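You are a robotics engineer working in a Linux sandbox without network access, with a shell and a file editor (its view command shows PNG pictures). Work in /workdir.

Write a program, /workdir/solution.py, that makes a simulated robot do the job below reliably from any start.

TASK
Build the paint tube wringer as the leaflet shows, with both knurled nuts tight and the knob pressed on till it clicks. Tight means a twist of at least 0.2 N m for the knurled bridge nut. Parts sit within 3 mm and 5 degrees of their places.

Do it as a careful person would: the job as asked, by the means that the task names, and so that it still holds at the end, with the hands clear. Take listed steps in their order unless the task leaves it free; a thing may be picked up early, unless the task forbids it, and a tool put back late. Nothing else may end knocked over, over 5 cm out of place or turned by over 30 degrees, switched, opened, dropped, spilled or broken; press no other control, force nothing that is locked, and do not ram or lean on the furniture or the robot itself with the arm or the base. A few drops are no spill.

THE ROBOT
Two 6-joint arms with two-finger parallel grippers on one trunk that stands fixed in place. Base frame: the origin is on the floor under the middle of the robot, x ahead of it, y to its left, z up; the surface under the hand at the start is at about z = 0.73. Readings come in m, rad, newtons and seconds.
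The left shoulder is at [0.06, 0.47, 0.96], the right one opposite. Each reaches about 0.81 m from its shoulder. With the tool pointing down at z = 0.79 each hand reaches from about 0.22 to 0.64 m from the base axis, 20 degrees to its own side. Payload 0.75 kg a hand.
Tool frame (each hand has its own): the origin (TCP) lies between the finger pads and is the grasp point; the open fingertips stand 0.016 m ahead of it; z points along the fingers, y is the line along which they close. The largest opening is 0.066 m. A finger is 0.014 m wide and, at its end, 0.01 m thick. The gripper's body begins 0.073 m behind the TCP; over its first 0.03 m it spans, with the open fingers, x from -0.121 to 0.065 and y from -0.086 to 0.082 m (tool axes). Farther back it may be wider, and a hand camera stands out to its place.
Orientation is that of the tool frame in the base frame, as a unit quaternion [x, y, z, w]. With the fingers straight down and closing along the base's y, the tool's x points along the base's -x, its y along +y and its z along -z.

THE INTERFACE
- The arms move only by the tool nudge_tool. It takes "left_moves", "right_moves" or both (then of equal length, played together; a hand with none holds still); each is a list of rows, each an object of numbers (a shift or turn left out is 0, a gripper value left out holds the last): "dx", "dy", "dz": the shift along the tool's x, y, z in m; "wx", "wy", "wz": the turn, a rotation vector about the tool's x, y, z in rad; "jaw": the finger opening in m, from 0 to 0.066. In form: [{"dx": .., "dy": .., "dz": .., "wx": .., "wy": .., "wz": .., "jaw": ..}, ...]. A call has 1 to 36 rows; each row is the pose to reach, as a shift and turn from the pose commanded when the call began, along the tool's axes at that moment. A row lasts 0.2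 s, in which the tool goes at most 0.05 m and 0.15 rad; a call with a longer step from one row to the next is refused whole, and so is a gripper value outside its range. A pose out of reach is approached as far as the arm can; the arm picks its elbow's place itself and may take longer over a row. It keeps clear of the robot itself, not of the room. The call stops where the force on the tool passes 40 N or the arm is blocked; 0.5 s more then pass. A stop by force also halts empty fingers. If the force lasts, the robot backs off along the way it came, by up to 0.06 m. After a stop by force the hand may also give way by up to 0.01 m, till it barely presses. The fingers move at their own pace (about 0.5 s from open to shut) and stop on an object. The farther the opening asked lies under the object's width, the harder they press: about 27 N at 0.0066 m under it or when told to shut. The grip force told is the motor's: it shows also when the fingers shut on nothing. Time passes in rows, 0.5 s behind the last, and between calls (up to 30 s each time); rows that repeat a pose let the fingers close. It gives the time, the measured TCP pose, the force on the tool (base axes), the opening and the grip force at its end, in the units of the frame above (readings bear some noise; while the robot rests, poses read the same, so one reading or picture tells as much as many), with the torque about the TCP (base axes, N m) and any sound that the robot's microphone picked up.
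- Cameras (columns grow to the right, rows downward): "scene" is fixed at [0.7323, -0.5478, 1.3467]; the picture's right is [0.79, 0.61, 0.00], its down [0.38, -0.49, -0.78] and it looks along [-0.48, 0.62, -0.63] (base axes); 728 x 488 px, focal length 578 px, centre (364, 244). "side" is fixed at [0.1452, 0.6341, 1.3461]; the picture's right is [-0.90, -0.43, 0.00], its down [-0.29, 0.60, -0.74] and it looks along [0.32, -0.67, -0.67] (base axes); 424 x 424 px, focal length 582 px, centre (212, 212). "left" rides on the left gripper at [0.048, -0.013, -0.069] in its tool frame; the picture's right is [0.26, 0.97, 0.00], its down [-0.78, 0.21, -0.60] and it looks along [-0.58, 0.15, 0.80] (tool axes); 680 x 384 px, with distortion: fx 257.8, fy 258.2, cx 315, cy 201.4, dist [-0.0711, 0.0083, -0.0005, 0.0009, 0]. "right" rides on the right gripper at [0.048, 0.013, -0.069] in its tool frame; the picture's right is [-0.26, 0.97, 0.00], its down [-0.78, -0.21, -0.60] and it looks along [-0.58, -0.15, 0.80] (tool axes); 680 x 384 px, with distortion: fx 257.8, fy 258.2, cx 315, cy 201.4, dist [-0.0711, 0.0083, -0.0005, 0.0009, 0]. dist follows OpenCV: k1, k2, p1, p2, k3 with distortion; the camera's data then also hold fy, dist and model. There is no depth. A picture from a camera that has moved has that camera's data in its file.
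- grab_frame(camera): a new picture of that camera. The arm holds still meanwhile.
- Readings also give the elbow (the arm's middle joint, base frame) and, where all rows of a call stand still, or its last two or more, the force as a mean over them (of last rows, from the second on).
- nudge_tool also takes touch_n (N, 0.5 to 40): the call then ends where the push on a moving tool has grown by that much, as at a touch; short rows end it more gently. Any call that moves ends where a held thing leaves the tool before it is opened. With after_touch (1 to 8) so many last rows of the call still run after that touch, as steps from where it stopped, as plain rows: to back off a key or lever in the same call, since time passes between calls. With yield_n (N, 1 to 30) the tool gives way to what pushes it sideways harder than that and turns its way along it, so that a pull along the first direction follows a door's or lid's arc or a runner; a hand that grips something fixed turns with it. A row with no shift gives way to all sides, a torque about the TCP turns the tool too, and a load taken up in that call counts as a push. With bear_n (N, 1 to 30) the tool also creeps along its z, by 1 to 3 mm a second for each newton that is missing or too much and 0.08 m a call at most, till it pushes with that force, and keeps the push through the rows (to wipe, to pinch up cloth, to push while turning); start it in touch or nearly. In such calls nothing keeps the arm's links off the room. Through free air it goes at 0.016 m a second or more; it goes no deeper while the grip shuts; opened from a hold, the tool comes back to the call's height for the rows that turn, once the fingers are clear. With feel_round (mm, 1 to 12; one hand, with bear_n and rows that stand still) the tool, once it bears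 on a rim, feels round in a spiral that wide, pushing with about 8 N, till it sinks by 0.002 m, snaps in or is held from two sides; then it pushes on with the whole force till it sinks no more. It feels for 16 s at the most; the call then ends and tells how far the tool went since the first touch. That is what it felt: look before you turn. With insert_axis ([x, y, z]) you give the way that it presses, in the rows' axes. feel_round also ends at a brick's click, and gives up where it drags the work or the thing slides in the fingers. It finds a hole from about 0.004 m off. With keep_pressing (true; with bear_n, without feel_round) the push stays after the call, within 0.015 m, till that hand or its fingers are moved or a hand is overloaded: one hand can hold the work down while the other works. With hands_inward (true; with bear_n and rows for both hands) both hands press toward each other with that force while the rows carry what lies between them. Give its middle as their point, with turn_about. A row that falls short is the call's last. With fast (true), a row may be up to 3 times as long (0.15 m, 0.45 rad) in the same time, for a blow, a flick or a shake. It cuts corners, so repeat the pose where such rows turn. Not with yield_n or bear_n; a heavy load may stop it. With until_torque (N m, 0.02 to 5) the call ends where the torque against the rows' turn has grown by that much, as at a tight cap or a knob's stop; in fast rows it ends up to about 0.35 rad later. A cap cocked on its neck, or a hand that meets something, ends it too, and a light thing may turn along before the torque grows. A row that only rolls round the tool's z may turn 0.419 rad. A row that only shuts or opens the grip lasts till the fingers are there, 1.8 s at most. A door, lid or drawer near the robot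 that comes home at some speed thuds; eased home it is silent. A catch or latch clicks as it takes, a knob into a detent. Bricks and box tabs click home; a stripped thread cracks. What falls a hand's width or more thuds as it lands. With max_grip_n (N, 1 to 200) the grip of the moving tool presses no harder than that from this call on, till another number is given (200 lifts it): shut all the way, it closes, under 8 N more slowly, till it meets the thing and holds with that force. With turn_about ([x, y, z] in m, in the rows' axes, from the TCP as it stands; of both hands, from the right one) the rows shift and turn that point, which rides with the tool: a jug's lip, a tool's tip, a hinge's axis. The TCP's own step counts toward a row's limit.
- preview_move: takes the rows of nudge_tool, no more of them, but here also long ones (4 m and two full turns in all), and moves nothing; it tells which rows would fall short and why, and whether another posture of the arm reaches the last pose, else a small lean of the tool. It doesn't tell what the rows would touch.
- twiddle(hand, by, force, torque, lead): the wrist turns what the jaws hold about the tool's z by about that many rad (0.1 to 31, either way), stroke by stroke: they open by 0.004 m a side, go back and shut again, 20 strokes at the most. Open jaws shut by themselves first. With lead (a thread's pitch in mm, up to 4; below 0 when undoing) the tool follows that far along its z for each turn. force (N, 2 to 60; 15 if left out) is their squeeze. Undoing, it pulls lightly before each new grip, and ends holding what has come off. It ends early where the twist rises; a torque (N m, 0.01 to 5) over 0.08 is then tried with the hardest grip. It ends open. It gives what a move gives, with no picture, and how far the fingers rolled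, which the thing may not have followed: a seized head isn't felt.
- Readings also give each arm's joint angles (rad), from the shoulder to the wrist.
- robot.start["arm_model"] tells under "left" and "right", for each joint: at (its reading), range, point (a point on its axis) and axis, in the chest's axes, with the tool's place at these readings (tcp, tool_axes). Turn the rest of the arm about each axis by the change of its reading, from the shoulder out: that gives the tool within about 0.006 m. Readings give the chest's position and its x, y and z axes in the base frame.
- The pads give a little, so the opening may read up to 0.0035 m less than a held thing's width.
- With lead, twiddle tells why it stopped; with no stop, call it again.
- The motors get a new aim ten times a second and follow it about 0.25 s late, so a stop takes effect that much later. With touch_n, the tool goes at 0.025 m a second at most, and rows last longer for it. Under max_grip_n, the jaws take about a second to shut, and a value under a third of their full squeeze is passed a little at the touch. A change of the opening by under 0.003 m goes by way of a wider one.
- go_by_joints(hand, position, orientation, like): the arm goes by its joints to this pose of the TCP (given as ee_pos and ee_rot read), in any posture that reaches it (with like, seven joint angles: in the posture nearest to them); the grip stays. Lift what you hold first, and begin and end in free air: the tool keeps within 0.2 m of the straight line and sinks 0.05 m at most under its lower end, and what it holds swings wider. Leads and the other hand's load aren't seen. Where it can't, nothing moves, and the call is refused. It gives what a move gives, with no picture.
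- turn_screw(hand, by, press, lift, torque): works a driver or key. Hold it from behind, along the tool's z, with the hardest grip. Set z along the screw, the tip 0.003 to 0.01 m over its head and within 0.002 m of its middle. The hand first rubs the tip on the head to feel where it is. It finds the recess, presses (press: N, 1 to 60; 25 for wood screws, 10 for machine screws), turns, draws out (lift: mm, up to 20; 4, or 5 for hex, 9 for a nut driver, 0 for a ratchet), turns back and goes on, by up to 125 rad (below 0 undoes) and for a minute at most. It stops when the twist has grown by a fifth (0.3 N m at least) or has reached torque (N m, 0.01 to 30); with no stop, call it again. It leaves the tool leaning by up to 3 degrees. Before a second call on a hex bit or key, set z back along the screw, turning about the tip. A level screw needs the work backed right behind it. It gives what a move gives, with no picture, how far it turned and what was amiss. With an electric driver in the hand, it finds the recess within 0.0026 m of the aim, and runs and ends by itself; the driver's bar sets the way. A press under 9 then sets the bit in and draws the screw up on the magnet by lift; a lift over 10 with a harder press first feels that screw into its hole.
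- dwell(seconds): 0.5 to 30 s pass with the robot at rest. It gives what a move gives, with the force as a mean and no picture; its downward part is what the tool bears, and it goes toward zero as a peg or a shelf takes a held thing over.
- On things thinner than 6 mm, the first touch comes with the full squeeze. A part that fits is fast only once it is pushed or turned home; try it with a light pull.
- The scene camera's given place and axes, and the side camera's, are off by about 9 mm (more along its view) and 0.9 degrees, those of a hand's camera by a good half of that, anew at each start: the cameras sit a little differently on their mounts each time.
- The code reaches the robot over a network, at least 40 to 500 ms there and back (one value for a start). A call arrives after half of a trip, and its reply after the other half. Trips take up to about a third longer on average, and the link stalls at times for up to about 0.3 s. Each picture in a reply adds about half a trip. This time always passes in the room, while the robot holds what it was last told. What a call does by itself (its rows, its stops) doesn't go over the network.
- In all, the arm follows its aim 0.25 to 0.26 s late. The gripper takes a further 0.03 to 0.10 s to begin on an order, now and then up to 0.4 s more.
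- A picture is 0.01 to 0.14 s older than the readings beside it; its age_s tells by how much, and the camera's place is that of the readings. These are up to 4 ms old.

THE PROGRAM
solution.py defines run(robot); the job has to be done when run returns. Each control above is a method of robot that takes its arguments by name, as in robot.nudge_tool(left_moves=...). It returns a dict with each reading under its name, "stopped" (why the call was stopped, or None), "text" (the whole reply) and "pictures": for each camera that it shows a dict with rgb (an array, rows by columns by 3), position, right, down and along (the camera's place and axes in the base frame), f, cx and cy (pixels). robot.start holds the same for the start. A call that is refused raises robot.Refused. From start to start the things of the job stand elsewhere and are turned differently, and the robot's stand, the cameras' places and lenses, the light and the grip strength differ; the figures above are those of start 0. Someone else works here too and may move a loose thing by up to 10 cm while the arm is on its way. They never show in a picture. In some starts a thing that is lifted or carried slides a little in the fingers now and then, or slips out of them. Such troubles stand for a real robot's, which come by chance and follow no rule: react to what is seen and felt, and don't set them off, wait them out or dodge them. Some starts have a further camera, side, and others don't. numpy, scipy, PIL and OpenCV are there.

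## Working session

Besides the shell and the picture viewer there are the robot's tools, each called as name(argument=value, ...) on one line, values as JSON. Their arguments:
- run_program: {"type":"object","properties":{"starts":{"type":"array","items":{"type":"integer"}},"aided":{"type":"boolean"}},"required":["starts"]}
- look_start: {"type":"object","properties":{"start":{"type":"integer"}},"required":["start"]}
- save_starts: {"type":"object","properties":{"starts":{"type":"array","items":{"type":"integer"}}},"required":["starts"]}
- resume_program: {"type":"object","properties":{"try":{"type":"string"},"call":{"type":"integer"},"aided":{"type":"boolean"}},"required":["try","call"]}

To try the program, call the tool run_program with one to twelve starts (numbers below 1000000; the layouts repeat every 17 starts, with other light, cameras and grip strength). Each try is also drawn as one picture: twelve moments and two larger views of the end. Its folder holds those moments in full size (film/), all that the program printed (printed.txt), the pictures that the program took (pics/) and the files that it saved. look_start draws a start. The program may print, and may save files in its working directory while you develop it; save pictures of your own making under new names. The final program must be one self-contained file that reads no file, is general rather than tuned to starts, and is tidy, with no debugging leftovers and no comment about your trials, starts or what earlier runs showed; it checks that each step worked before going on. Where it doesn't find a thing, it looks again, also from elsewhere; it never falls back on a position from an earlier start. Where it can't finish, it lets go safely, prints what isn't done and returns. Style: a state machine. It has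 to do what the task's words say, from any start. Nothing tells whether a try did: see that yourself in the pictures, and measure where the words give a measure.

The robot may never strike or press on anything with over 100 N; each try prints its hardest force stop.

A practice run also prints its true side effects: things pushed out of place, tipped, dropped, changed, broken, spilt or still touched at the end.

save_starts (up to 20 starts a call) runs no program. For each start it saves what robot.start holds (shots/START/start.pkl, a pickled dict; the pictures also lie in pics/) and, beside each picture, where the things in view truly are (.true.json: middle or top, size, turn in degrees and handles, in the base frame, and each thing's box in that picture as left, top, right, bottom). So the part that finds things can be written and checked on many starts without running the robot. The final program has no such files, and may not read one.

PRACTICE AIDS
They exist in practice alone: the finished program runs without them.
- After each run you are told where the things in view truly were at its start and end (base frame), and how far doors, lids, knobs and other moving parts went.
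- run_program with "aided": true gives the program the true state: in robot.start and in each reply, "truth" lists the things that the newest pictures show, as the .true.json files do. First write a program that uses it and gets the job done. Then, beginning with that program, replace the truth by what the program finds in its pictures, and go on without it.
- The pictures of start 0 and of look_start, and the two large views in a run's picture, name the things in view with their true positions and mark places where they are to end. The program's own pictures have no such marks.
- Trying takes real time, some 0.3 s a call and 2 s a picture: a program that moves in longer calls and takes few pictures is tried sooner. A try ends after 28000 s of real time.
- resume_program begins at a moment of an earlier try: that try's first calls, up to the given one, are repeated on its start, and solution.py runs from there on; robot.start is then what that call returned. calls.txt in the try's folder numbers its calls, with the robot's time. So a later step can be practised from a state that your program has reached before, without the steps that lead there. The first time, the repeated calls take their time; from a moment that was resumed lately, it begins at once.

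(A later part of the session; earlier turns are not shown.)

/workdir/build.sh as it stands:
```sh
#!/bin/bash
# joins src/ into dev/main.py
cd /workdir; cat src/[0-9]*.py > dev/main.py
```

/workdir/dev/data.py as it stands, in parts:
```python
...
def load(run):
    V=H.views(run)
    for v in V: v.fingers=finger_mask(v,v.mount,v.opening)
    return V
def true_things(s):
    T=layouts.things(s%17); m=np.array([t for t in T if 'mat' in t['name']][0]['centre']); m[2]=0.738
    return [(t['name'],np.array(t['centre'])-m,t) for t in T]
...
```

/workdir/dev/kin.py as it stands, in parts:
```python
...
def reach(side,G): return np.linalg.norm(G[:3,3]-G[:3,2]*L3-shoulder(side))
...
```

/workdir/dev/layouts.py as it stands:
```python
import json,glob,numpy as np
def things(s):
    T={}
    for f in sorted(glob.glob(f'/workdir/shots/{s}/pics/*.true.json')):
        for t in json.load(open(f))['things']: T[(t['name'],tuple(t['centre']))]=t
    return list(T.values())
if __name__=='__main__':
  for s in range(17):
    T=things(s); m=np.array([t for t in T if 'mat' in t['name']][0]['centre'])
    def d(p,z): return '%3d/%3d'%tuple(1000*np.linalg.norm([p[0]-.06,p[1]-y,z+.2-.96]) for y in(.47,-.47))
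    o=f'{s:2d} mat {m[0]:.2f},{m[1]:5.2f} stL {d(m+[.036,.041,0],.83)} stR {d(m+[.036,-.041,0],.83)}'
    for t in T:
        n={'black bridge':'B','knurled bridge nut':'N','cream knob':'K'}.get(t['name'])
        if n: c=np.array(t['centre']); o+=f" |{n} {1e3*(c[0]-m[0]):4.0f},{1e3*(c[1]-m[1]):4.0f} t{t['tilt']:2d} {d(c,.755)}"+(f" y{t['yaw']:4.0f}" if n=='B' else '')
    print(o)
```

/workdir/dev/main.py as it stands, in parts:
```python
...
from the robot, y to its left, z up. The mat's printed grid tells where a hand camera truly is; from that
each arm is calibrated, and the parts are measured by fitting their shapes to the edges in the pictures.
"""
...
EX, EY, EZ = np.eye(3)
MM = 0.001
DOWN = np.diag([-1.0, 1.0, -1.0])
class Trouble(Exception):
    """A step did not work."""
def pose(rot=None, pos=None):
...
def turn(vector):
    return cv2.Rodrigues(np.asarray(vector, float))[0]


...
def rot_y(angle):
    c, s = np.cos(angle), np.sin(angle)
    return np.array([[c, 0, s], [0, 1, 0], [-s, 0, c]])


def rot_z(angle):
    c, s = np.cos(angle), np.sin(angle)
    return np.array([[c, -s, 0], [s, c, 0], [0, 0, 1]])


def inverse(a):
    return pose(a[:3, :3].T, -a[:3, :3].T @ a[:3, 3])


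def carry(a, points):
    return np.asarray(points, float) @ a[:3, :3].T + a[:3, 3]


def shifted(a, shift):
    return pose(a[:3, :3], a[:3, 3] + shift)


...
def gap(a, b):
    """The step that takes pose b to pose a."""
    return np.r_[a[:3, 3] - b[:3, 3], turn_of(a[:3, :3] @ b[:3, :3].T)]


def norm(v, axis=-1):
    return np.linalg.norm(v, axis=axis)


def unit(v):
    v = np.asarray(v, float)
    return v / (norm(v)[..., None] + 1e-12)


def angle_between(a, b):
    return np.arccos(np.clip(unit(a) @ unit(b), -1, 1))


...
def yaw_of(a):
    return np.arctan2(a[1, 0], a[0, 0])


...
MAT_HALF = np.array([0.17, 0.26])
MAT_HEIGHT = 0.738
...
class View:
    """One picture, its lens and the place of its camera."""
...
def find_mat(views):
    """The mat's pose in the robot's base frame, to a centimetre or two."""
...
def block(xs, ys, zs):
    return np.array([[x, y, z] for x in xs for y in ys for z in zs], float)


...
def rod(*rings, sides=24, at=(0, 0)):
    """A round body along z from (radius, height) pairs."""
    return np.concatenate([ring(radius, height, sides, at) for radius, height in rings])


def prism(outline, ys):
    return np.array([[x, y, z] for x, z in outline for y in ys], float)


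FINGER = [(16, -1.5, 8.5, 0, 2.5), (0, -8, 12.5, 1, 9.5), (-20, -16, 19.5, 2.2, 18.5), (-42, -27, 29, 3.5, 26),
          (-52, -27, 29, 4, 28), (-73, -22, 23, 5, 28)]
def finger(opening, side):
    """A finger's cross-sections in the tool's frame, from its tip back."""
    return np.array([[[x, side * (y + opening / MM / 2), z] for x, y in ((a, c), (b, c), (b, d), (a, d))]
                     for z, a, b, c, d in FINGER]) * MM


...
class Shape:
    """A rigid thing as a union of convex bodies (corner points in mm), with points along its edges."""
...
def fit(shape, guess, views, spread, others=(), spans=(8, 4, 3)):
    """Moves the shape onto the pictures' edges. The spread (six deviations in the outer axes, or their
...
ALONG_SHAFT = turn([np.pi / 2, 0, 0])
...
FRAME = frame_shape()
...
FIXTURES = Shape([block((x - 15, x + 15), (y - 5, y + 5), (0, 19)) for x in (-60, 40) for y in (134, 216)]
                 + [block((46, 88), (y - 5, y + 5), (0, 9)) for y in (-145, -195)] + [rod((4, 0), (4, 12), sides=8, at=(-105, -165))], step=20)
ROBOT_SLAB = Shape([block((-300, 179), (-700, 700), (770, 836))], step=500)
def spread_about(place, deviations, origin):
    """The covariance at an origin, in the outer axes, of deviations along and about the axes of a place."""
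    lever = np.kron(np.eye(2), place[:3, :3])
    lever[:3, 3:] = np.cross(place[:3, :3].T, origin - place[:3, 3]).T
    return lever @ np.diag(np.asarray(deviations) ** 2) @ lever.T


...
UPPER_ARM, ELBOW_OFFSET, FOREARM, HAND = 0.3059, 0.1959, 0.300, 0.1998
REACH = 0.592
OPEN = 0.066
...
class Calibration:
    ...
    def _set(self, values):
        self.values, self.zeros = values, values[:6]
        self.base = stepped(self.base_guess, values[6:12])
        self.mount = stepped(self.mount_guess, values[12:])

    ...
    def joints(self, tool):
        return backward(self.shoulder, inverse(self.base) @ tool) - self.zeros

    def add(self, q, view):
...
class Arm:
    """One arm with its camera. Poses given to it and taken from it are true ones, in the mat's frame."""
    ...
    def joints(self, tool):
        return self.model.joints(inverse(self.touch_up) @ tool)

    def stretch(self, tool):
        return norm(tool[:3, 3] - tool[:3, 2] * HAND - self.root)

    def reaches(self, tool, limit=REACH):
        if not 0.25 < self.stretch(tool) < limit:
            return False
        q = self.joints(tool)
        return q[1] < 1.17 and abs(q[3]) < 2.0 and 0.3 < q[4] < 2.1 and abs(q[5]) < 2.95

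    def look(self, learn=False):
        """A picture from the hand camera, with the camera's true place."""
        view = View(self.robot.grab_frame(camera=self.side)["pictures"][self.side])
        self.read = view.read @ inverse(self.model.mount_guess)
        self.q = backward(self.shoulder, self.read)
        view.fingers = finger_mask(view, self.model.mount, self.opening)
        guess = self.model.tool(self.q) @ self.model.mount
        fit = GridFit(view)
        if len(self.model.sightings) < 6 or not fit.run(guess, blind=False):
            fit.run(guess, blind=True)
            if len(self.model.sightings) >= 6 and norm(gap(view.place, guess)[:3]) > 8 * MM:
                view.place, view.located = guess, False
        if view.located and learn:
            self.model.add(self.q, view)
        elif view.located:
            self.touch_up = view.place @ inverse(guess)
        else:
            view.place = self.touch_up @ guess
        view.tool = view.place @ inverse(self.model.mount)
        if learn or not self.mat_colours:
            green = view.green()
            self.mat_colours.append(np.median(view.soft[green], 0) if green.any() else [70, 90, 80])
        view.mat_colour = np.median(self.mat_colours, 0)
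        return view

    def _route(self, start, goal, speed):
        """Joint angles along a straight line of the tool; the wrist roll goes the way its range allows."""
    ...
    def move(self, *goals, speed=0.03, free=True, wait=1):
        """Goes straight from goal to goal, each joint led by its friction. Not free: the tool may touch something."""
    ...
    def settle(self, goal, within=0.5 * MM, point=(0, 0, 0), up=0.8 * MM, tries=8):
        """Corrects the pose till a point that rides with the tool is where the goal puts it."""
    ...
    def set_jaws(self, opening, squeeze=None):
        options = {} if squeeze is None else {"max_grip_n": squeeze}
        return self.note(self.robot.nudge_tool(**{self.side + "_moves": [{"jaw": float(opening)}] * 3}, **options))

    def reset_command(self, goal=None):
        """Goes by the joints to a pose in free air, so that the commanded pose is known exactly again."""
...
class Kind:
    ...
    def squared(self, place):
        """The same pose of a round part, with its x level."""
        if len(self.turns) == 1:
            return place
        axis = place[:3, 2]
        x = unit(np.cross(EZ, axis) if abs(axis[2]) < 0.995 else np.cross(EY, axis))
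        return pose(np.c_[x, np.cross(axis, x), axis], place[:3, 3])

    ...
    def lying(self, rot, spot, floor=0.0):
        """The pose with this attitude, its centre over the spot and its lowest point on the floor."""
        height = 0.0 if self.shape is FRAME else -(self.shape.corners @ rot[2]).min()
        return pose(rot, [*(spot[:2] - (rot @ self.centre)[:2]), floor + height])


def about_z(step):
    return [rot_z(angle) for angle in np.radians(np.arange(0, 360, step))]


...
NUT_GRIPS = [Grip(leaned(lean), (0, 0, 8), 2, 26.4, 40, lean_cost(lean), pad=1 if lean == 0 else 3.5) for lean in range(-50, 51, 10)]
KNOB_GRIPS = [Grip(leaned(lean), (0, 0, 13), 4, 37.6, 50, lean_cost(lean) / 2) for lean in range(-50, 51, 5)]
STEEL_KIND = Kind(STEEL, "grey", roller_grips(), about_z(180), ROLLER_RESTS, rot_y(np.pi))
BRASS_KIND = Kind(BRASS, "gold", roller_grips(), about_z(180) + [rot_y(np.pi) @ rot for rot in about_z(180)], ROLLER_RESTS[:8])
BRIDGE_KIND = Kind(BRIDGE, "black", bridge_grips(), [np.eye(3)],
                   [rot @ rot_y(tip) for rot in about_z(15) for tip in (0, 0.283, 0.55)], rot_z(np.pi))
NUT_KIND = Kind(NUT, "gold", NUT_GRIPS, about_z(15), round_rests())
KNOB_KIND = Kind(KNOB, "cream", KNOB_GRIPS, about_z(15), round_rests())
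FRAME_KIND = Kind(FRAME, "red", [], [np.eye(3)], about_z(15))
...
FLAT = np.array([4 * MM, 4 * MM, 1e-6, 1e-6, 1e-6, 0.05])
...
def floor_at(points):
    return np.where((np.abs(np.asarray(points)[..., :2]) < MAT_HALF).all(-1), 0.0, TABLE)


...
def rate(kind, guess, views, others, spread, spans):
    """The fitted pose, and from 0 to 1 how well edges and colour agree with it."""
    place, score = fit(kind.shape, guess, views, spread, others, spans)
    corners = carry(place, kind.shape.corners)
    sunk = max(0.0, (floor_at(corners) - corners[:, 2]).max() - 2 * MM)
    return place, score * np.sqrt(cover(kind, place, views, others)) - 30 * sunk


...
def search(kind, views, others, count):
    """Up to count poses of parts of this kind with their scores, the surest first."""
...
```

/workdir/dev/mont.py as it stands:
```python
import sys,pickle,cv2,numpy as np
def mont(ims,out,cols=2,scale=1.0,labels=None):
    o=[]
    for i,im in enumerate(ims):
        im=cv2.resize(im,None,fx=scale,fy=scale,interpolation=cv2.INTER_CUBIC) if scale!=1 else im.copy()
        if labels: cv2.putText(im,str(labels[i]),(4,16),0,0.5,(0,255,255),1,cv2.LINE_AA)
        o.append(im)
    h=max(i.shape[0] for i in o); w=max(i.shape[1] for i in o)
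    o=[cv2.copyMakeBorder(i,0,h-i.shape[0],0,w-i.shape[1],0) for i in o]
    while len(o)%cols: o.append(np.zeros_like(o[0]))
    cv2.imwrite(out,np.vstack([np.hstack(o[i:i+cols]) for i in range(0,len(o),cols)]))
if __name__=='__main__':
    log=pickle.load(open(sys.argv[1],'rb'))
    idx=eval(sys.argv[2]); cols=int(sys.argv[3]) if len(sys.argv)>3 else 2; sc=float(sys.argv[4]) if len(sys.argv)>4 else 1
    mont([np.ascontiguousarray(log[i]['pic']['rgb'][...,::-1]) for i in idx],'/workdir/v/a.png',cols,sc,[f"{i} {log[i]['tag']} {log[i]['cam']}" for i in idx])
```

```bash
cd /workdir && cat > src/50_planning.py <<'E'
# ---------------------------------------------------------------------------------------------- room to move

def skin(body, step):
    """Points spread over the surface of a convex body."""
    points = []
    for a, b, c in body[ConvexHull(body).simplices]:
        n = int(max(norm(b - a), norm(c - a), norm(c - b)) / step * 1.5) + 1
        points += [a + (b - a) * i / n + (c - a) * j / n for i in range(n + 1) for j in range(n + 1 - i)]
    points = np.concatenate([body, points])
    return np.concatenate([body, points[np.unique((points / step).round(), axis=0, return_index=True)[1]]])


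PALM = MM * np.concatenate([skin(body, 9) for body in (
    block((-24, 24), (-86, 86), (-100, -73)), block((22, 66), (-32, 32), (-95, -69)), rod((42, -100), (42, -235), sides=12),
    prism([(-24, -80), (-112, -92), (-122, -100), (-122, -122), (-80, -140), (-24, -140)], (-24, 24)))])
ONE_FINGER = np.concatenate([skin(sections.reshape(-1, 3), 4 * MM) for sections in zip_pairs(finger(0, 1))])


def fingers(opening):
    one = ONE_FINGER + [0, opening / 2, 0]
    return np.concatenate([one, one * [1, -1, 1]])


class Terrain:
    """The height of everything around the mat, as a map."""

    CELL, CORNER, SIZE = 0.002, np.array([-0.5, -0.6]), (460, 600)
    LEAFLET_FOOT, LEAFLET_SLOPE, LEAFLET_TOP = 0.18, 2.1, 0.27
    MARGINS = ((6 * MM, 16 * MM, 0.0), (4 * MM, 10 * MM, 0.7), (2 * MM, 4 * MM, 3.0))

    def __init__(self, solids):
        self.cells = self.CORNER + self.CELL * np.moveaxis(np.indices(self.SIZE), 0, -1)
        self.floor = floor_at(self.cells).astype(np.float32)
        leaflet = np.minimum((self.cells[..., 0] - self.LEAFLET_FOOT) * self.LEAFLET_SLOPE, self.LEAFLET_TOP)
        self.things = np.where(leaflet > 0, leaflet, -1).astype(np.float32)
        self.maps = {}
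        for shape, place in solids:
            for body, planes in zip(shape.bodies, shape.planes):
                self._add(carry(place, body), planes @ inverse(place))

    def _add(self, corners, planes):
        low, high = self._cell(corners.min(0)), self._cell(corners.max(0)) + 1
        area = np.s_[low[0]:high[0], low[1]:high[1]]
        slope = np.where(np.abs(planes[:, 2]) < 1e-4, 1e-4, planes[:, 2])
        level = -(self.cells[area] @ planes[:, :2].T + planes[:, 3] - 0.5 * MM) / slope
        top, bottom = level[..., slope > 0].min(-1), level[..., slope < 0].max(-1)
        self.things[area] = np.maximum(self.things[area], np.where(top >= bottom, top, -1))

    def _cell(self, points):
        return np.clip(((points[..., :2] - self.CORNER) / self.CELL).round().astype(int), 0, np.array(self.SIZE) - 1)

    def rise(self, points, margin, grazing=False):
        """How far the points must go up to keep the margin; grazing ones may come close to the floor."""
        if (margin, grazing) not in self.maps:
            disc = cv2.getStructuringElement(cv2.MORPH_ELLIPSE, (2 * round(margin / self.CELL) + 1,) * 2)
            floor = cv2.dilate(self.floor, np.ones((3, 3))) if grazing else cv2.dilate(self.floor, disc) + margin
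            self.maps[margin, grazing] = np.maximum(floor, cv2.dilate(self.things, disc) + margin)
        return (self.maps[margin, grazing][tuple(self._cell(points).T)] - points[:, 2]).max()

    def tightness(self, tools, opening):
        """A cost for how closely the hand passes other things at these poses; infinite where it would touch."""
        tips, palm = (np.concatenate([carry(tool, points) for tool in tools]) for points in (fingers(opening), PALM))
        for tip_margin, palm_margin, cost in self.MARGINS:
            if self.rise(tips, tip_margin, grazing=True) <= 0 and self.rise(palm, palm_margin) <= 0:
                return cost
        return np.inf


def backed(tool, distance):
    return shifted(tool, -distance * tool[:3, 2])


def raised(place, height):
    return shifted(place, height * EZ)


def strain(arm, tool):
    """A cost that grows as the arm nears its full stretch, where it is least exact."""
    return (max(0.0, arm.stretch(tool) - 0.555) / 0.025) ** 2


class Choice:
    """An arm, a grip, and the tool's pose for them."""

    def __init__(self, cost, arm, grip, tool):
        self.cost, self.arm, self.grip, self.tool = cost, arm, grip, tool


def choose(arm, grip, places, terrain, way_in=None):
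    """The best of a part's equivalent poses to hold it in. With way_in, the part comes from that side."""
    best = Choice(np.inf, arm, grip, None)
    tools = [place @ grip.tool for place in places]
    tools = [tool for tool in tools if tool[2, 2] < -0.5 and arm.reaches(tool)]
    for cost, _, tool in sorted((strain(arm, t) + 0.05 * norm(arm.joints(t)[[3, 5]]), i, t) for i, t in enumerate(tools)):
        if cost >= best.cost:
            break
        path = [backed(tool, distance) for distance in (0, 0.008, 0.02, 0.045)]
        opening = grip.opening
        if way_in is not None:
            path += [shifted(tool, way_in * distance) for distance in (0.02, 0.04)]
            opening = grip.width + RELEASE
        cost += terrain.tightness(path, opening)
        if cost < best.cost and all(arm.reaches(step, REACH + 0.008) for step in path):
            best = Choice(cost, arm, grip, tool)
    return best


def choices(arms, kind, grips, place, terrain, way_in=None):
    """Every arm and grip that can hold a part in this pose."""
    found = (choose(arm, grip, [place @ turned for turned in kind.turns], terrain, way_in) for arm in arms for grip in grips)
    return {(choice.arm, choice.grip): choice for choice in found if choice.cost < np.inf}


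def free_spots(kind, place, terrain):
    """Poses on the bare mat where a part may be put down for a while."""
    turns = about_z(45) if kind is BRIDGE_KIND else [np.eye(3)]
    for x in np.arange(-0.14, 0.141, 0.035):
        for y in np.arange(-0.225, 0.226, 0.0375):
            for rot in turns:
                spot = kind.lying(rot @ kind.rests[kind is BRIDGE_KIND], np.array([x, y]))
                outline = carry(spot, kind.shape.points)
                if (np.abs(outline[:, :2]) < MAT_HALF - 0.008).all() and terrain.rise(outline * [1, 1, 0] + 1e-4, 0.012, True) <= 0:
                    yield spot


def plan(arms, kind, place, goal, goal_grips, way_in, terrain):
    """How to bring a part to its goal: the pick, the put, and the spot in between if it has to be laid down first."""
    picks = choices(arms, kind, kind.grips, place, terrain)
    puts = choices(arms, kind, goal_grips, goal, terrain, way_in)
    options = [(picks[key].cost + put.cost + put.grip.cost, picks[key], put, None) for key, put in puts.items() if key in picks]
    best = min(options, key=lambda option: option[0], default=(np.inf, None, None, None))
    firsts, lasts = (sorted(found.values(), key=lambda choice: choice.cost + choice.grip.cost) for found in (picks, puts))
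    firsts, lasts = ([choice for arm in arms for choice in [c for c in found if c.arm is arm][:8]] for found in (firsts, lasts))
    least = [min([choice.cost + choice.grip.cost for choice in found], default=np.inf) for found in (firsts, lasts)]
    if sum(least) + RELAY_COST < best[0]:
        for spot in free_spots(kind, place, terrain):
            base = RELAY_COST + 3 * (norm(spot[:2, 3] - place[:2, 3]) + norm(spot[:2, 3] - goal[:2, 3]))
            ends = [spot @ turned for turned in kind.turns]
            onward = np.inf
            for last in lasts:
                if base + least[0] + last.cost + last.grip.cost < min(best[0], base + least[0] + onward):
                    onward = min(onward, last.cost + last.grip.cost + choose(last.arm, last.grip, ends, terrain).cost)
            for first in firsts:
                cost = base + onward + first.cost + first.grip.cost
                if cost < best[0]:
                    put = choose(first.arm, first.grip, ends, terrain, EZ)
                    if cost + put.cost < best[0]:
                        best = (cost + put.cost, first, put, spot)
    return best


E
python3 - <<'E'
p='/workdir/src/50_planning.py'; s=open(p).read()
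s=s.replace("ONE_FINGER = np.concatenate([skin(sections.reshape(-1, 3), 4 * MM) for sections in zip_pairs(finger(0, 1))])",
"ONE_FINGER = np.concatenate([skin(finger(0, 1)[k:k + 2].reshape(-1, 3), 4 * MM) for k in range(len(FINGER) - 1)])\nRELEASE = 9 * MM\nRELAY_COST = 2.0")
open(p,'w').write(s)
E
./build.sh; cat > dev/pl.py <<'E'
from data import *
import time
SEATS={'steel':pose(ALONG_SHAFT,[.02,0,.038]),'brass':pose(ALONG_SHAFT,[.02,0,.059]),'bridge':pose(None,[.027,0,.074]),'nutL':pose(None,[.037,.04,.0893]),'nutR':pose(None,[.037,-.04,.0893]),'knob':pose(ALONG_SHAFT,[.02,-.048,.038])}
def world(s):
    T=true_things(s); m=np.array([t for t in layouts.things(s%17) if 'mat' in t['name']][0]['centre']); m[2]=.738
    L,R=H.load('/workdir/runs/019_start22/state_63.pkl')
    for a in (L,R): a.model.base_guess=pose(None,-m); a.model._set(np.zeros(18)); a.touch_up=np.eye(4)
    P={}
    for n,c,t in T:
        tilt=np.radians(t['tilt']); tr=turn([tilt,0,0])
        if n=='black bridge': r=rot_z(np.radians(t['yaw']+90))@rot_y(tilt); P['bridge']=(BRIDGE_KIND,pose(r,c-r@[0,0,.0005]))
        if n=='cream knob': P['knob']=(KNOB_KIND,KNOB_KIND.squared(pose(tr,c-tr@[0,0,.011]+[0,0,.001*(tilt>0)])))
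        if 'nut' in n: P['nut1' if 'nut1' not in P else 'nut2']=(NUT_KIND,NUT_KIND.squared(pose(tr,c-tr@[0,0,.007])))
    P['steel']=(STEEL_KIND,pose(ALONG_SHAFT,[-.06,.175,.0145])); P['brass']=(BRASS_KIND,pose(ALONG_SHAFT,[.04,.175,.0145]))
    return L,R,P,[(ROBOT_SLAB,pose(None,-m)),(FIXTURES,np.eye(4))],m
if __name__=='__main__':
  for s in range(17):
    L,R,P,fixed,m=world(s); F=np.eye(4); o=f'{s:2d}'; t0=time.time()
    ks=sorted(['nut1','nut2'],key=lambda k:-P[k][1][1,3])
    for name,seat in (('steel','steel'),('brass','brass'),('bridge','bridge'),(ks[0],'nutL'),(ks[1],'nutR'),('knob','knob')):
        kind,place=P[name]; T=Terrain(fixed+[(FRAME,F)]+[(k.shape,p) for n,(k,p) in P.items() if n!=name])
        grips=[g for g in kind.grips if not g.rough and (kind is not NUT_KIND or g.cost==0)]
        c,pk,put,spot=plan([L,R],kind,place,F@SEATS[seat],grips,-EY if name=='knob' else EZ,T)
        lean=lambda t:np.degrees(angle_between(t[:3,2],-EZ))
        o+=f' |{seat} {c:4.1f} '+('' if pk is None else f'{pk.arm.side[0]}{lean(pk.tool):.0f}>{lean(put.tool):.0f}'+('' if spot is None else f' via{spot[0,3]*1e3:.0f},{spot[1,3]*1e3:.0f}'))
        P[name]=(kind,F@SEATS[seat])
    print(o,f'{time.time()-t0:.0f}s')
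E
cd dev; python3 pl.py
```

```text
 0 |steel  0.2 l0>0 |brass  0.2 l0>0 |bridge  1.0 r21>15 |nutL  0.9 l0>0 |nutR  inf  |knob  inf  2s
 1 |steel  2.0 l10>10 |brass  0.8 l10>10 |bridge  1.7 r34>30 |nutL  1.6 l0>0 |nutR  inf  |knob  inf  1s
 2 |steel  2.2 l10>10 |brass  1.0 l10>10 |bridge  4.3 r15>22 via-104,-37 |nutL  3.5 l0>0 |nutR  inf  |knob  inf  1s
 3 |steel  0.8 l0>0 |brass  0.1 l0>0 |bridge  5.9 l34>34 via106,112 |nutL  4.2 l20>20 via0,113 |nutR  3.8 r20>20 via-35,-112 |knob  inf  4s
 4 |steel  0.1 l0>0 |brass  0.1 l0>0 |bridge  inf  |nutL  3.0 r10>10 via-105,-112 |nutR  3.4 r0>0 via-105,-112 |knob  inf  4s
 5 |steel  0.8 l0>0 |brass  0.1 l0>0 |bridge  1.6 l5>0 |nutL  0.0 l0>0 |nutR  3.5 r20>20 via0,-112 |knob  inf  3s
 6 |steel  2.0 l10>10 |brass  0.8 l10>10 |bridge  1.7 r31>30 |nutL  1.4 l0>0 |nutR  inf  |knob  inf  1s
 7 |steel  3.2 l0>0 via-105,75 |brass  3.3 l0>0 via-105,75 |bridge  1.5 r4>0 |nutL  inf  |nutR  0.2 r44>0 |knob  inf  1s
 8 |steel  0.8 l0>0 |brass  0.1 l0>0 |bridge  4.3 r15>22 via-35,-189 |nutL  0.8 l0>0 |nutR  1.9 l0>0 |knob  inf  2s
 9 |steel  0.1 l0>0 |brass  0.1 l0>0 |bridge  5.0 r34>34 via-105,-111 |nutL  4.0 l20>20 via105,150 |nutR  4.1 r10>10 via-140,-150 |knob  inf  2s
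10 |steel  0.1 l0>0 |brass  0.1 l0>0 |bridge  4.8 l34>34 via-34,-150 |nutL  inf  |nutR  4.4 r10>10 via-140,-150 |knob  inf  1s
11 |steel  inf  |brass  inf  |bridge  2.2 r34>30 |nutL  inf  |nutR  inf  |knob  inf  1s
12 |steel  0.2 l0>0 |brass  0.2 l0>0 |bridge  inf  |nutL  0.1 l0>0 |nutR  inf  |knob  inf  1s
13 |steel  0.1 l0>0 |brass  0.1 l0>0 |bridge  5.1 r19>2 via-70,-114 |nutL  8.0 r30>30 via-105,0 |nutR  3.5 r0>0 via-105,-112 |knob  inf  3s
14 |steel  2.0 l10>10 |brass  0.8 l10>10 |bridge  1.8 r33>30 |nutL  3.5 l0>0 |nutR  inf  |knob  inf  1s
15 |steel  5.5 l0>0 via-105,38 |brass  3.8 l20>20 |bridge  3.1 r16>15 |nutL  inf  |nutR  2.8 r0>0 |knob  inf  1s
16 |steel  0.1 l0>0 |brass  0.1 l0>0 |bridge  3.6 r13>16 via-34,-150 |nutL  1.7 l0>0 |nutR  0.4 l0>0 |knob  inf  1s
```

```bash
cd /workdir && cat > src/60_bench.py <<'E'
# ---------------------------------------------------------------------------------------------- handling

TOUR = ((0, 0.06, 0.30, 0, 0, 0), (0, 0.06, 0.26, -50, 0, 0), (0, 0.06, 0.22, -100, 0, 0), (0, 0.06, 0.22, -40, 20, 0),
        (0, 0.06, 0.22, -10, 0, 25), (0, 0.06, 0.22, 20, -15, 0), (0, 0.06, 0.22, 60, 0, 0), (0, 0.06, 0.22, 100, 0, -10),
        (0, 0.06, 0.22, 40, 10, -20), (0, 0.06, 0.2, 0, 0, 0))
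SWEEP = ((-0.07, 0.2, 0.24, 0), (0.08, 0.2, 0.24, -40), (0, 0.25, 0.24, 60), (0.09, 0.03, 0.24, -150), (0.06, 0, 0.24, 20), (-0.1, 0, 0.24, 90))
UNKNOWN = Shape([block((-200, 180), (-430, 400), (0, 92))], step=500)
CLEARANCE = 16 * MM
HOVER = 0.045
AT_REST = np.array([4 * MM, 4 * MM, 0.6 * MM, 0.015, 0.015, 0.06])
IN_FINGERS = np.array([3 * MM, 0.3 * MM, 2.5 * MM, 0.025, 0.1, 0.012])


class Part:
    """A thing of the job: where it is, who holds it, and where it belongs in the frame."""

    def __init__(self, name, kind, seat=None):
        self.name, self.kind, self.seat = name, kind, seat
        self.place = None
        self.arm = self.held = None
        self.fitted = False


class Bench:
    """The two arms and all that is known about the things before them."""

    def __init__(self, robot, parts):
        mat = find_mat([View(picture) for picture in robot.start["pictures"].values()])
        self.arms = self.left, self.right = Arm(robot, "left", mat), Arm(robot, "right", mat)
        self.frame = Part("frame", FRAME_KIND)
        self.parts = parts
        self.parked = set()

    def solids(self, *without):
        things = [part for part in [self.frame, *self.parts] if part.place is not None and part.arm is None and part not in without]
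        return [(ROBOT_SLAB, self.slab), (FIXTURES, np.eye(4))] + [(part.kind.shape, part.place) for part in things]

    @property
    def slab(self):
        base = self.left.model.base
        return pose(rot_z(yaw_of(base)), [*base[:2, 3], -MAT_HEIGHT])

    def terrain(self, *without):
        unsure = any(part.place is None for part in [self.frame, *self.parts])
        return Terrain(self.solids(*without) + [(UNKNOWN, np.eye(4))] * unsure)

    def load_of(self, arm):
        return next((part for part in self.parts if part.arm is arm), None)

    def put_frame(self, place):
        for part in self.parts:
            if part.fitted:
                part.place = place @ inverse(self.frame.place) @ part.place
        self.frame.place = place

    # ------------------------------------------------------------------ going about

    def outline(self, arm):
        load = self.load_of(arm)
        points = [PALM, fingers(arm.opening)]
        return np.concatenate(points + [carry(load.held, load.kind.shape.points)] if load else points)

    def travel(self, arm, goal, terrain=None):
        """Takes the hand to a pose, as high over everything as it must and no higher."""
        terrain, points, start = terrain or self.terrain(), self.outline(arm), arm.tool
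        height = max(tool[2, 3] + terrain.rise(carry(tool, points), CLEARANCE) for tool in [start, *arm.way_to(goal)])
        corners = [arm.pulled_in(raised(end, height - end[2, 3])) for end in (start, goal) if height > end[2, 3] + MM]
        self.parked.discard(arm)
        if not arm.move(*corners, goal, speed=0.022 if self.load_of(arm) else 0.032, wait=2):
            raise Trouble(f"the {arm.side} arm was stopped on its way")

    def park(self, arm):
        if arm not in self.parked:
            self.travel(arm, arm.model.base @ pose(DOWN, [0.33, 0.45 * arm.outward, 1.0]))
            self.parked.add(arm)

    def other(self, arm):
        return self.right if arm is self.left else self.left

    def vantage(self, arm, target, distance, yaw, lean=(0, 0), slide=0.0):
        """A pose from which the camera sees the target: leaning, or sliding toward the shoulder, till it is in reach."""
        out = unit((target - arm.root) * [1, 1, 0])
        heading = rot_z(np.arctan2(out[1], out[0]))
        terrain, points = self.terrain(), self.outline(arm)
        for k in range(14):
            tilt = np.radians([lean[0] * arm.outward, lean[1] - (0 if slide else 3.5 * k), 0])
            rot = turn(heading @ tilt) @ heading @ rot_z(np.radians(yaw) * arm.outward) @ DOWN
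            camera = pose(rot) @ arm.model.mount
            tool = pose(rot, target - out * slide * k - distance * camera[:3, :3] @ unit([0, -0.3, 1]) - camera[:3, 3])
            tool = raised(tool, max(0.0, terrain.rise(carry(tool, points), CLEARANCE) + 0.01))
            if arm.reaches(tool, 0.578):
                return tool
        return None

    def views_from(self, arm, stations, learn=False):
        views = []
        self.park(self.other(arm))
        for station in stations:
            tool = self.vantage(arm, *station)
            if tool is not None:
                self.travel(arm, tool)
                views.append(arm.look(learn))
        return views

    # ------------------------------------------------------------------ looking

    def calibrate(self, arm):
        """Shows the mat to the hand's camera from many postures, and gives the pictures."""
        stations = [(np.array([x, y * arm.outward, 0]), distance, yaw, lean, 0.02) for x, y, distance, yaw, *lean in TOUR]
        views = self.views_from(arm, stations, learn=True) + self.sweep(arm, learn=True)
        if len(arm.model.sightings) < 8:
            raise Trouble(f"the {arm.side} camera cannot make out the mat's grid")
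        return [view for view in views if view.located]

    def sweep(self, arm, learn=False, twist=0):
        stations = [(np.array([x, y * arm.outward, 0]), distance, yaw + twist) for x, y, distance, yaw in SWEEP]
        return self.views_from(arm, stations, learn)

    def recognise(self, parts, views):
        """Searches the pictures for these parts. Gives those that are still missing."""
        for part in parts:
            part.place = None
        for part in parts:
            if part.place is None:
                alike = [other for other in parts if other.kind is part.kind]
                for other, (place, score) in zip(alike, search(part.kind, views, self.solids(), len(alike))):
                    other.place = place
                    LOG("found", other.name, place, score)
        return [part for part in parts if part.place is None]

    def relocate(self, part, arm):
        """Finds a part that is no longer where it was: first close by, then all over the table."""
        spot = part.place[:3, 3] * [1, 1, 0]
        part.place = None
        views = self.views_from(arm, [(spot, 0.25, yaw) for yaw in (-70, 0, 70)])
        if self.recognise([part], views):
            self.search_everywhere([part], views)

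    def search_everywhere(self, parts, views=()):
        views = list(views)
        for twist in (0, 45, -45):
            for arm in self.arms:
                views += self.sweep(arm, twist=twist)
            parts = self.recognise(parts, views[-20:])
            if not parts:
                return
        raise Trouble("cannot find the " + " and the ".join(part.name for part in parts))

    def measure(self, part, view, spread=AT_REST):
        """Corrects a lying part's pose from a close picture. False if it is not there."""
        place, score = rate(part.kind, part.place, [view], self.solids(part), spread, (10, 6, 3))
        LOG("measure", part.name, gap(place, part.place), score)
        if score > 0.25:
            part.place = place
        return score > 0.25

    def measure_frame(self, view, load=None):
        others = self.solids(self.frame) + ([(load.kind.shape, view.tool @ load.held)] if load else [])
        place, score = fit(FRAME, self.frame.place, [view], FLAT, others, (10, 6, 3))
        LOG("frame", gap(place, self.frame.place), score)
        if score > 0.42:
            self.put_frame(place)
        return score > 0.42

    def measure_load(self, part, view):
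        """Corrects how the part sits between the fingers."""
        arm = part.arm
        if not part.width - 4.5 * MM < arm.opening < part.width + 3.5 * MM:
            raise Trouble(f"the {part.name} left the fingers")
        guess = view.tool @ part.held
        place, score = fit(part.kind.shape, guess, [view], spread_about(view.tool, IN_FINGERS, guess[:3, 3]), (), (12, 6, 3))
        LOG("load", part.name, gap(inverse(view.tool) @ place, part.held), score, arm.opening)
        part.held, part.place = inverse(view.tool) @ place, place

    # ------------------------------------------------------------------ taking and leaving

    def pick(self, part, choice):
        """Takes a part up. False if it was not where it had been seen."""
        arm, grip = choice.arm, choice.grip
        on_part = inverse(part.place) @ choice.tool
        self.park(self.other(arm))
        arm.set_jaws(grip.opening)
        self.travel(arm, backed(choice.tool, HOVER))
        if not self.measure(part, arm.look()) or norm((part.place @ on_part - choice.tool)[:3, 3]) > 5 * MM:
            self.relocate(part, arm)
            return False
        tool = part.place @ on_part
        for distance in (0.02, 0.007, 0.0):
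            arm.move(backed(tool, distance), speed=0.008)
        arm.settle(tool, within=1.2 * MM, up=1.2 * MM, tries=3)
        LOG("at grip", part.name, gap(arm.tool, tool), arm.force)
        if norm(gap(arm.tool, tool)[:3]) > 4 * MM:
            raise Trouble(f"the fingers did not get round the {part.name}")
        held = inverse(arm.tool) @ part.place
        arm.set_jaws(0)
        part.arm, part.width, part.fitted = arm, grip.width, False
        part.held = shifted(held, -EY * (carry(held, part.kind.centre)[1]))
        arm.move(arm.pulled_in(raised(tool, 0.025)), speed=0.01)
        self.measure_load(part, arm.look())
        return True

    def let_go(self, part):
        arm = part.arm
        part.place = arm.tool @ part.held
        arm.set_jaws(min(OPEN, part.width + RELEASE))
        part.arm = None
        tool = arm.tool
        arm.move(backed(tool, 0.012), backed(tool, HOVER), speed=0.01)

    def lay_down(self, part, choice):
        arm = part.arm
        spot = choice.tool @ inverse(choice.grip.tool)
        self.travel(arm, arm.pulled_in(raised(spot, 0.025) @ inverse(part.held)))
        self.measure_load(part, arm.look())
        for height in (0.012, 0.004, 0.0):
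            arm.move(raised(spot, height) @ inverse(part.held), speed=0.006, free=height > 0)
        LOG("laid", gap(arm.tool @ part.held, spot), arm.force)
        self.let_go(part)
        part.place = shifted(spot, (part.place - spot)[:3, 3] * [1, 1, 0])

    def fetch(self, part, grips, way_in):
        """Gets the part into a hand that can bring it to its seat, and gives the pose that it is to take in the frame."""
        for _ in range(6):
            goal = self.frame.place @ part.seat
            cost, pick, put, spot = plan(self.arms, part.kind, part.place, goal, grips, self.frame.place[:3, :3] @ way_in, self.terrain(part))
            LOG("plan", part.name, cost, pick and pick.arm.side, pick and pick.tool, put and put.tool, spot)
            if pick is None:
                raise Trouble(f"no hand can bring the {part.name} to its place")
            if self.pick(part, pick):
                if spot is None:
                    return inverse(self.frame.place) @ put.tool @ inverse(put.grip.tool)
                self.lay_down(part, put)
        raise Trouble(f"could not get hold of the {part.name}")


E
python3 - <<'E'
p='/workdir/src/30_arm.py'; s=open(p).read()
s=s.replace('''    def look(self''','''    def pulled_in(self, tool):
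        """The pose, moved toward the shoulder as far as it is out of reach."""
        while self.stretch(tool) > REACH + 0.008:
            tool = shifted(tool, unit(self.root - tool[:3, 3] + tool[:3, 2] * HAND) * MM)
        return tool

    def way_to(self, goal):
        return [self.touch_up @ self.model.tool(q) for q in self._route(self.q, self.joints(goal), 0.012)]

    def look(self''')
open(p,'w').write(s)
p='/workdir/src/35_kinds.py'; s=open(p).read()
s=s.replace("(0, 0, 13), 4, 37.6, 50","(0, 0, 14), 6, 37.6, 50")
open(p,'w').write(s)
E
cat > build.sh <<'E'
#!/bin/bash
# dev/main.py = src with LOG lines; dev/final.py = the same without them
cd /workdir; cat src/[0-9]*.py > dev/main.py; grep -v '^\s*LOG(' dev/main.py > dev/final.py
cat >> dev/main.py <<'X'

def LOG(*a): pass
X
python3 -m py_compile dev/main.py dev/final.py
E
./build.sh
cat > dev/harness.py <<'E'
"""dev only: logs views, counts calls, pickles state"""
import pickle, sys, os, time, copy, numpy as np
np.set_printoptions(precision=1,suppress=True,linewidth=190)
import main
class Proxy:
    def __init__(s,robot): s._r=robot; s.start=robot.start; s.Refused=robot.Refused; s.n=0; s.truth=robot.start.get('truth'); s.f=open('replies.txt','a'); s.clock=0
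    def __getattr__(s,k):
        if k.startswith('__'): raise AttributeError(k)
        def f(**kw):
            r=getattr(s._r,k)(**kw)
            s.n+=1
            if r.get('truth'): s.truth=r['truth']
            s.clock=r.get('clock',s.clock)
            sides=[x for x in('left','right') if x+'_moves' in kw or kw.get('hand')==x] or ['left','right']
            t=[l for l in r['text'].splitlines() if not l.startswith(('chest','left_elbow','right_elbow','truth','left_ee_rot','right_ee_rot')+tuple(x+'_' for x in('left','right') if x not in sides))]
            print(s.n,k,{a:(b if not a.endswith('moves') else len(b)) for a,b in kw.items()},' | '.join(t),file=s.f,flush=True)
            odd=[l for l in t if not l.startswith(('left_','right_','clock','taken'))]
            if odd: main.LOG('!!',*odd)
            return r
        return f
def consts():
    d={}
    for k,v in vars(main).items():
        if isinstance(v,(main.Shape,main.Kind)): d[id(v)]=k
    return d
class P(pickle.Pickler):
    def persistent_id(s,o): return 'robot' if isinstance(o,Proxy) else s.c.get(id(o))
def dump(o,name):
    with open(name,'wb') as f: p=P(f); p.c=consts(); p.dump(o)
def load(name,robot=None):
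    class U(pickle.Unpickler):
        def persistent_load(s,i): return robot if i=='robot' else getattr(main,i)
    with open(name,'rb') as f: return U(f).load()
def log_views(main):
    look=main.Arm.look
    def f(self,*a,**k):
        v=look(self,*a,**k); v.side=self.side; v.call=self.robot.n; v.opening=self.opening; v.truth=self.robot.truth; v.mount=self.model.mount
        w=copy.copy(v); w.__dict__.pop('soft',None); w.fingers=None
        os.makedirs('views',exist_ok=True); dump(w,f'views/{v.call:04d}.pkl')
        if not v.located: main.LOG('(unlocated)')
        return v
    main.Arm.look=f
def views(run):
    import glob
    return [load(f) for f in sorted(glob.glob(f'/workdir/runs/{run}/views/*.pkl'))]
def fmt(x):
    if isinstance(x,np.ndarray):
        if x.shape==(4,4):
            return f'<{x[0,3]*1e3:.1f},{x[1,3]*1e3:.1f},{x[2,3]*1e3:.1f} y{np.degrees(main.yaw_of(x)):.0f} t{np.degrees(np.arccos(min(1,abs(x[2,2])))):.0f}>'
        if x.shape==(6,): return '['+' '.join(f'{v*1e3:.1f}' for v in x[:3])+'|'+' '.join(f'{v:.1f}' for v in np.degrees(x[3:]))+']'
        return '['+' '.join(f'{v:.3g}' for v in x.ravel())+']'
    if isinstance(x,(float,np.floating)): return f'{x:.3g}'
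    return str(x)
def wrap(robot,n=0,echo=False):
    robot=Proxy(robot); robot.n=n; log_views(main); f=open('log.txt','a')
    def LOG(*a):
        line=f'{robot.n} '+' '.join(map(fmt,a)); print(line,file=f,flush=True)
        if echo: print(line)
    main.LOG=LOG
    return robot
def save(robot,o,tag=''): dump(o,f'state_{robot.n}.pkl'); main.LOG('== state',robot.n,tag,f't={robot.clock}')
def resume(robot,run,n,echo=False):
    robot=wrap(robot,n,echo); return robot,load(f'/workdir/runs/{run}/state_{n}.pkl',robot)
E
cat > solution.py <<'E'
import sys; sys.path.insert(0,'/workdir/dev')
from main import *
import main,harness as H
def insert(b,part,seat,entry):
    arm=part.arm; LOG=main.LOG
    at=lambda h:raised(b.frame.place@seat,h)@inverse(part.held)
    b.travel(arm,arm.pulled_in(at(entry+0.02)))
    arm.move(at(entry+0.01),speed=0.006)
    v=arm.look(); b.measure_load(part,v); b.measure_frame(v,part)
    arm.move(at(entry+0.006),speed=0.006)
    ok=arm.settle(at(entry+0.003),point=part.held[:3,3],up=1.5*MM); LOG('settled',ok,gap(arm.tool@part.held,b.frame.place@seat))
    for h in np.r_[np.arange(entry-0.002,0.002,-0.005),-0.001]:
        arm.move(at(h),speed=0.004,free=False); LOG('down',h*1e3,gap(arm.tool@part.held,b.frame.place@seat),arm.force)
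    v=arm.look(); b.measure_load(part,v); b.measure_frame(v,part); LOG('end',gap(part.place,b.frame.place@seat))
    b.let_go(part); part.place=b.frame.place@seat; part.fitted=True
    v=arm.look(); b.measure_frame(v); b.measure(part,v,np.array([2e-3,2e-3,2e-3,.05,.05,.05]))
def run(robot):
    robot=H.wrap(robot)
    P=[Part('steel',STEEL_KIND,pose(ALONG_SHAFT,[.02,0,.038])),Part('brass',BRASS_KIND,pose(ALONG_SHAFT,[.02,0,.059])),Part('bridge',BRIDGE_KIND,pose(None,[.027,0,.074])),
       Part('nutL',NUT_KIND,pose(None,[.037,.04,.0893])),Part('nutR',NUT_KIND,pose(None,[.037,-.04,.0893])),Part('knob',KNOB_KIND,pose(ALONG_SHAFT,[.02,-.05,.038]))]
    b=Bench(robot,P)
    for a in b.arms: a.reset_command()
    V=b.calibrate(b.right)+b.calibrate(b.left)
    print('missing',b.recognise([b.frame]+P,V)); H.save(robot,b)
    for part,entry in zip(P[:3],(0.047,0.026,0.0195)):
        seat=b.fetch(part,[g for g in part.kind.grips if not g.rough],EZ); H.save(robot,(b,seat),'held')
        insert(b,part,seat,entry); H.save(robot,b,part.name)
E
```

```text
(no output)
```

run_program(starts=[5], aided=true)

```text
start 5: the program ran to its end; ended at 328 s after 156 calls; force stops 0; side effects: none; picture: runs/021_start5/film.png
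truly, at the start (base frame, m): steel drive roller middle [0.28, 0.293, 0.753], turned 0.0 degrees; brass roller middle [0.38, 0.305, 0.753], turned 0.0 degrees; black bridge middle [0.373, -0.01, 0.747], turned -79.0 degrees; knurled bridge nut middle [0.476, -0.028, 0.745], turned 47.0 degrees; knurled bridge nut middle [0.278, -0.016, 0.745], turned -6.0 degrees; cream knob middle [0.298, -0.143, 0.744], turned -23.0 degrees; wringer frame middle [0.343, 0.13, 0.784], turned -90.0 degrees; wringer work mat middle [0.34, 0.13, 0.743], turned -90.0 degrees; wringer leaflet middle [0.652, 0.098, 0.863], turned -96.0 degrees
truly, at the end (base frame, m): steel drive roller middle [0.36, 0.117, 0.776], turned 0.0 degrees; brass roller middle [0.36, 0.129, 0.797], turned 0.0 degrees; black bridge middle [0.367, 0.129, 0.812], turned -90.0 degrees; knurled bridge nut middle [0.476, -0.028, 0.745], turned 47.0 degrees; knurled bridge nut middle [0.278, -0.016, 0.745], turned -6.0 degrees; cream knob middle [0.298, -0.144, 0.744], turned -23.0 degrees; wringer frame middle [0.342, 0.13, 0.784], turned -90.0 degrees; wringer work mat middle [0.34, 0.13, 0.743], turned -90.0 degrees; wringer leaflet middle [0.652, 0.098, 0.863], turned -96.0 degrees
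missing []
```

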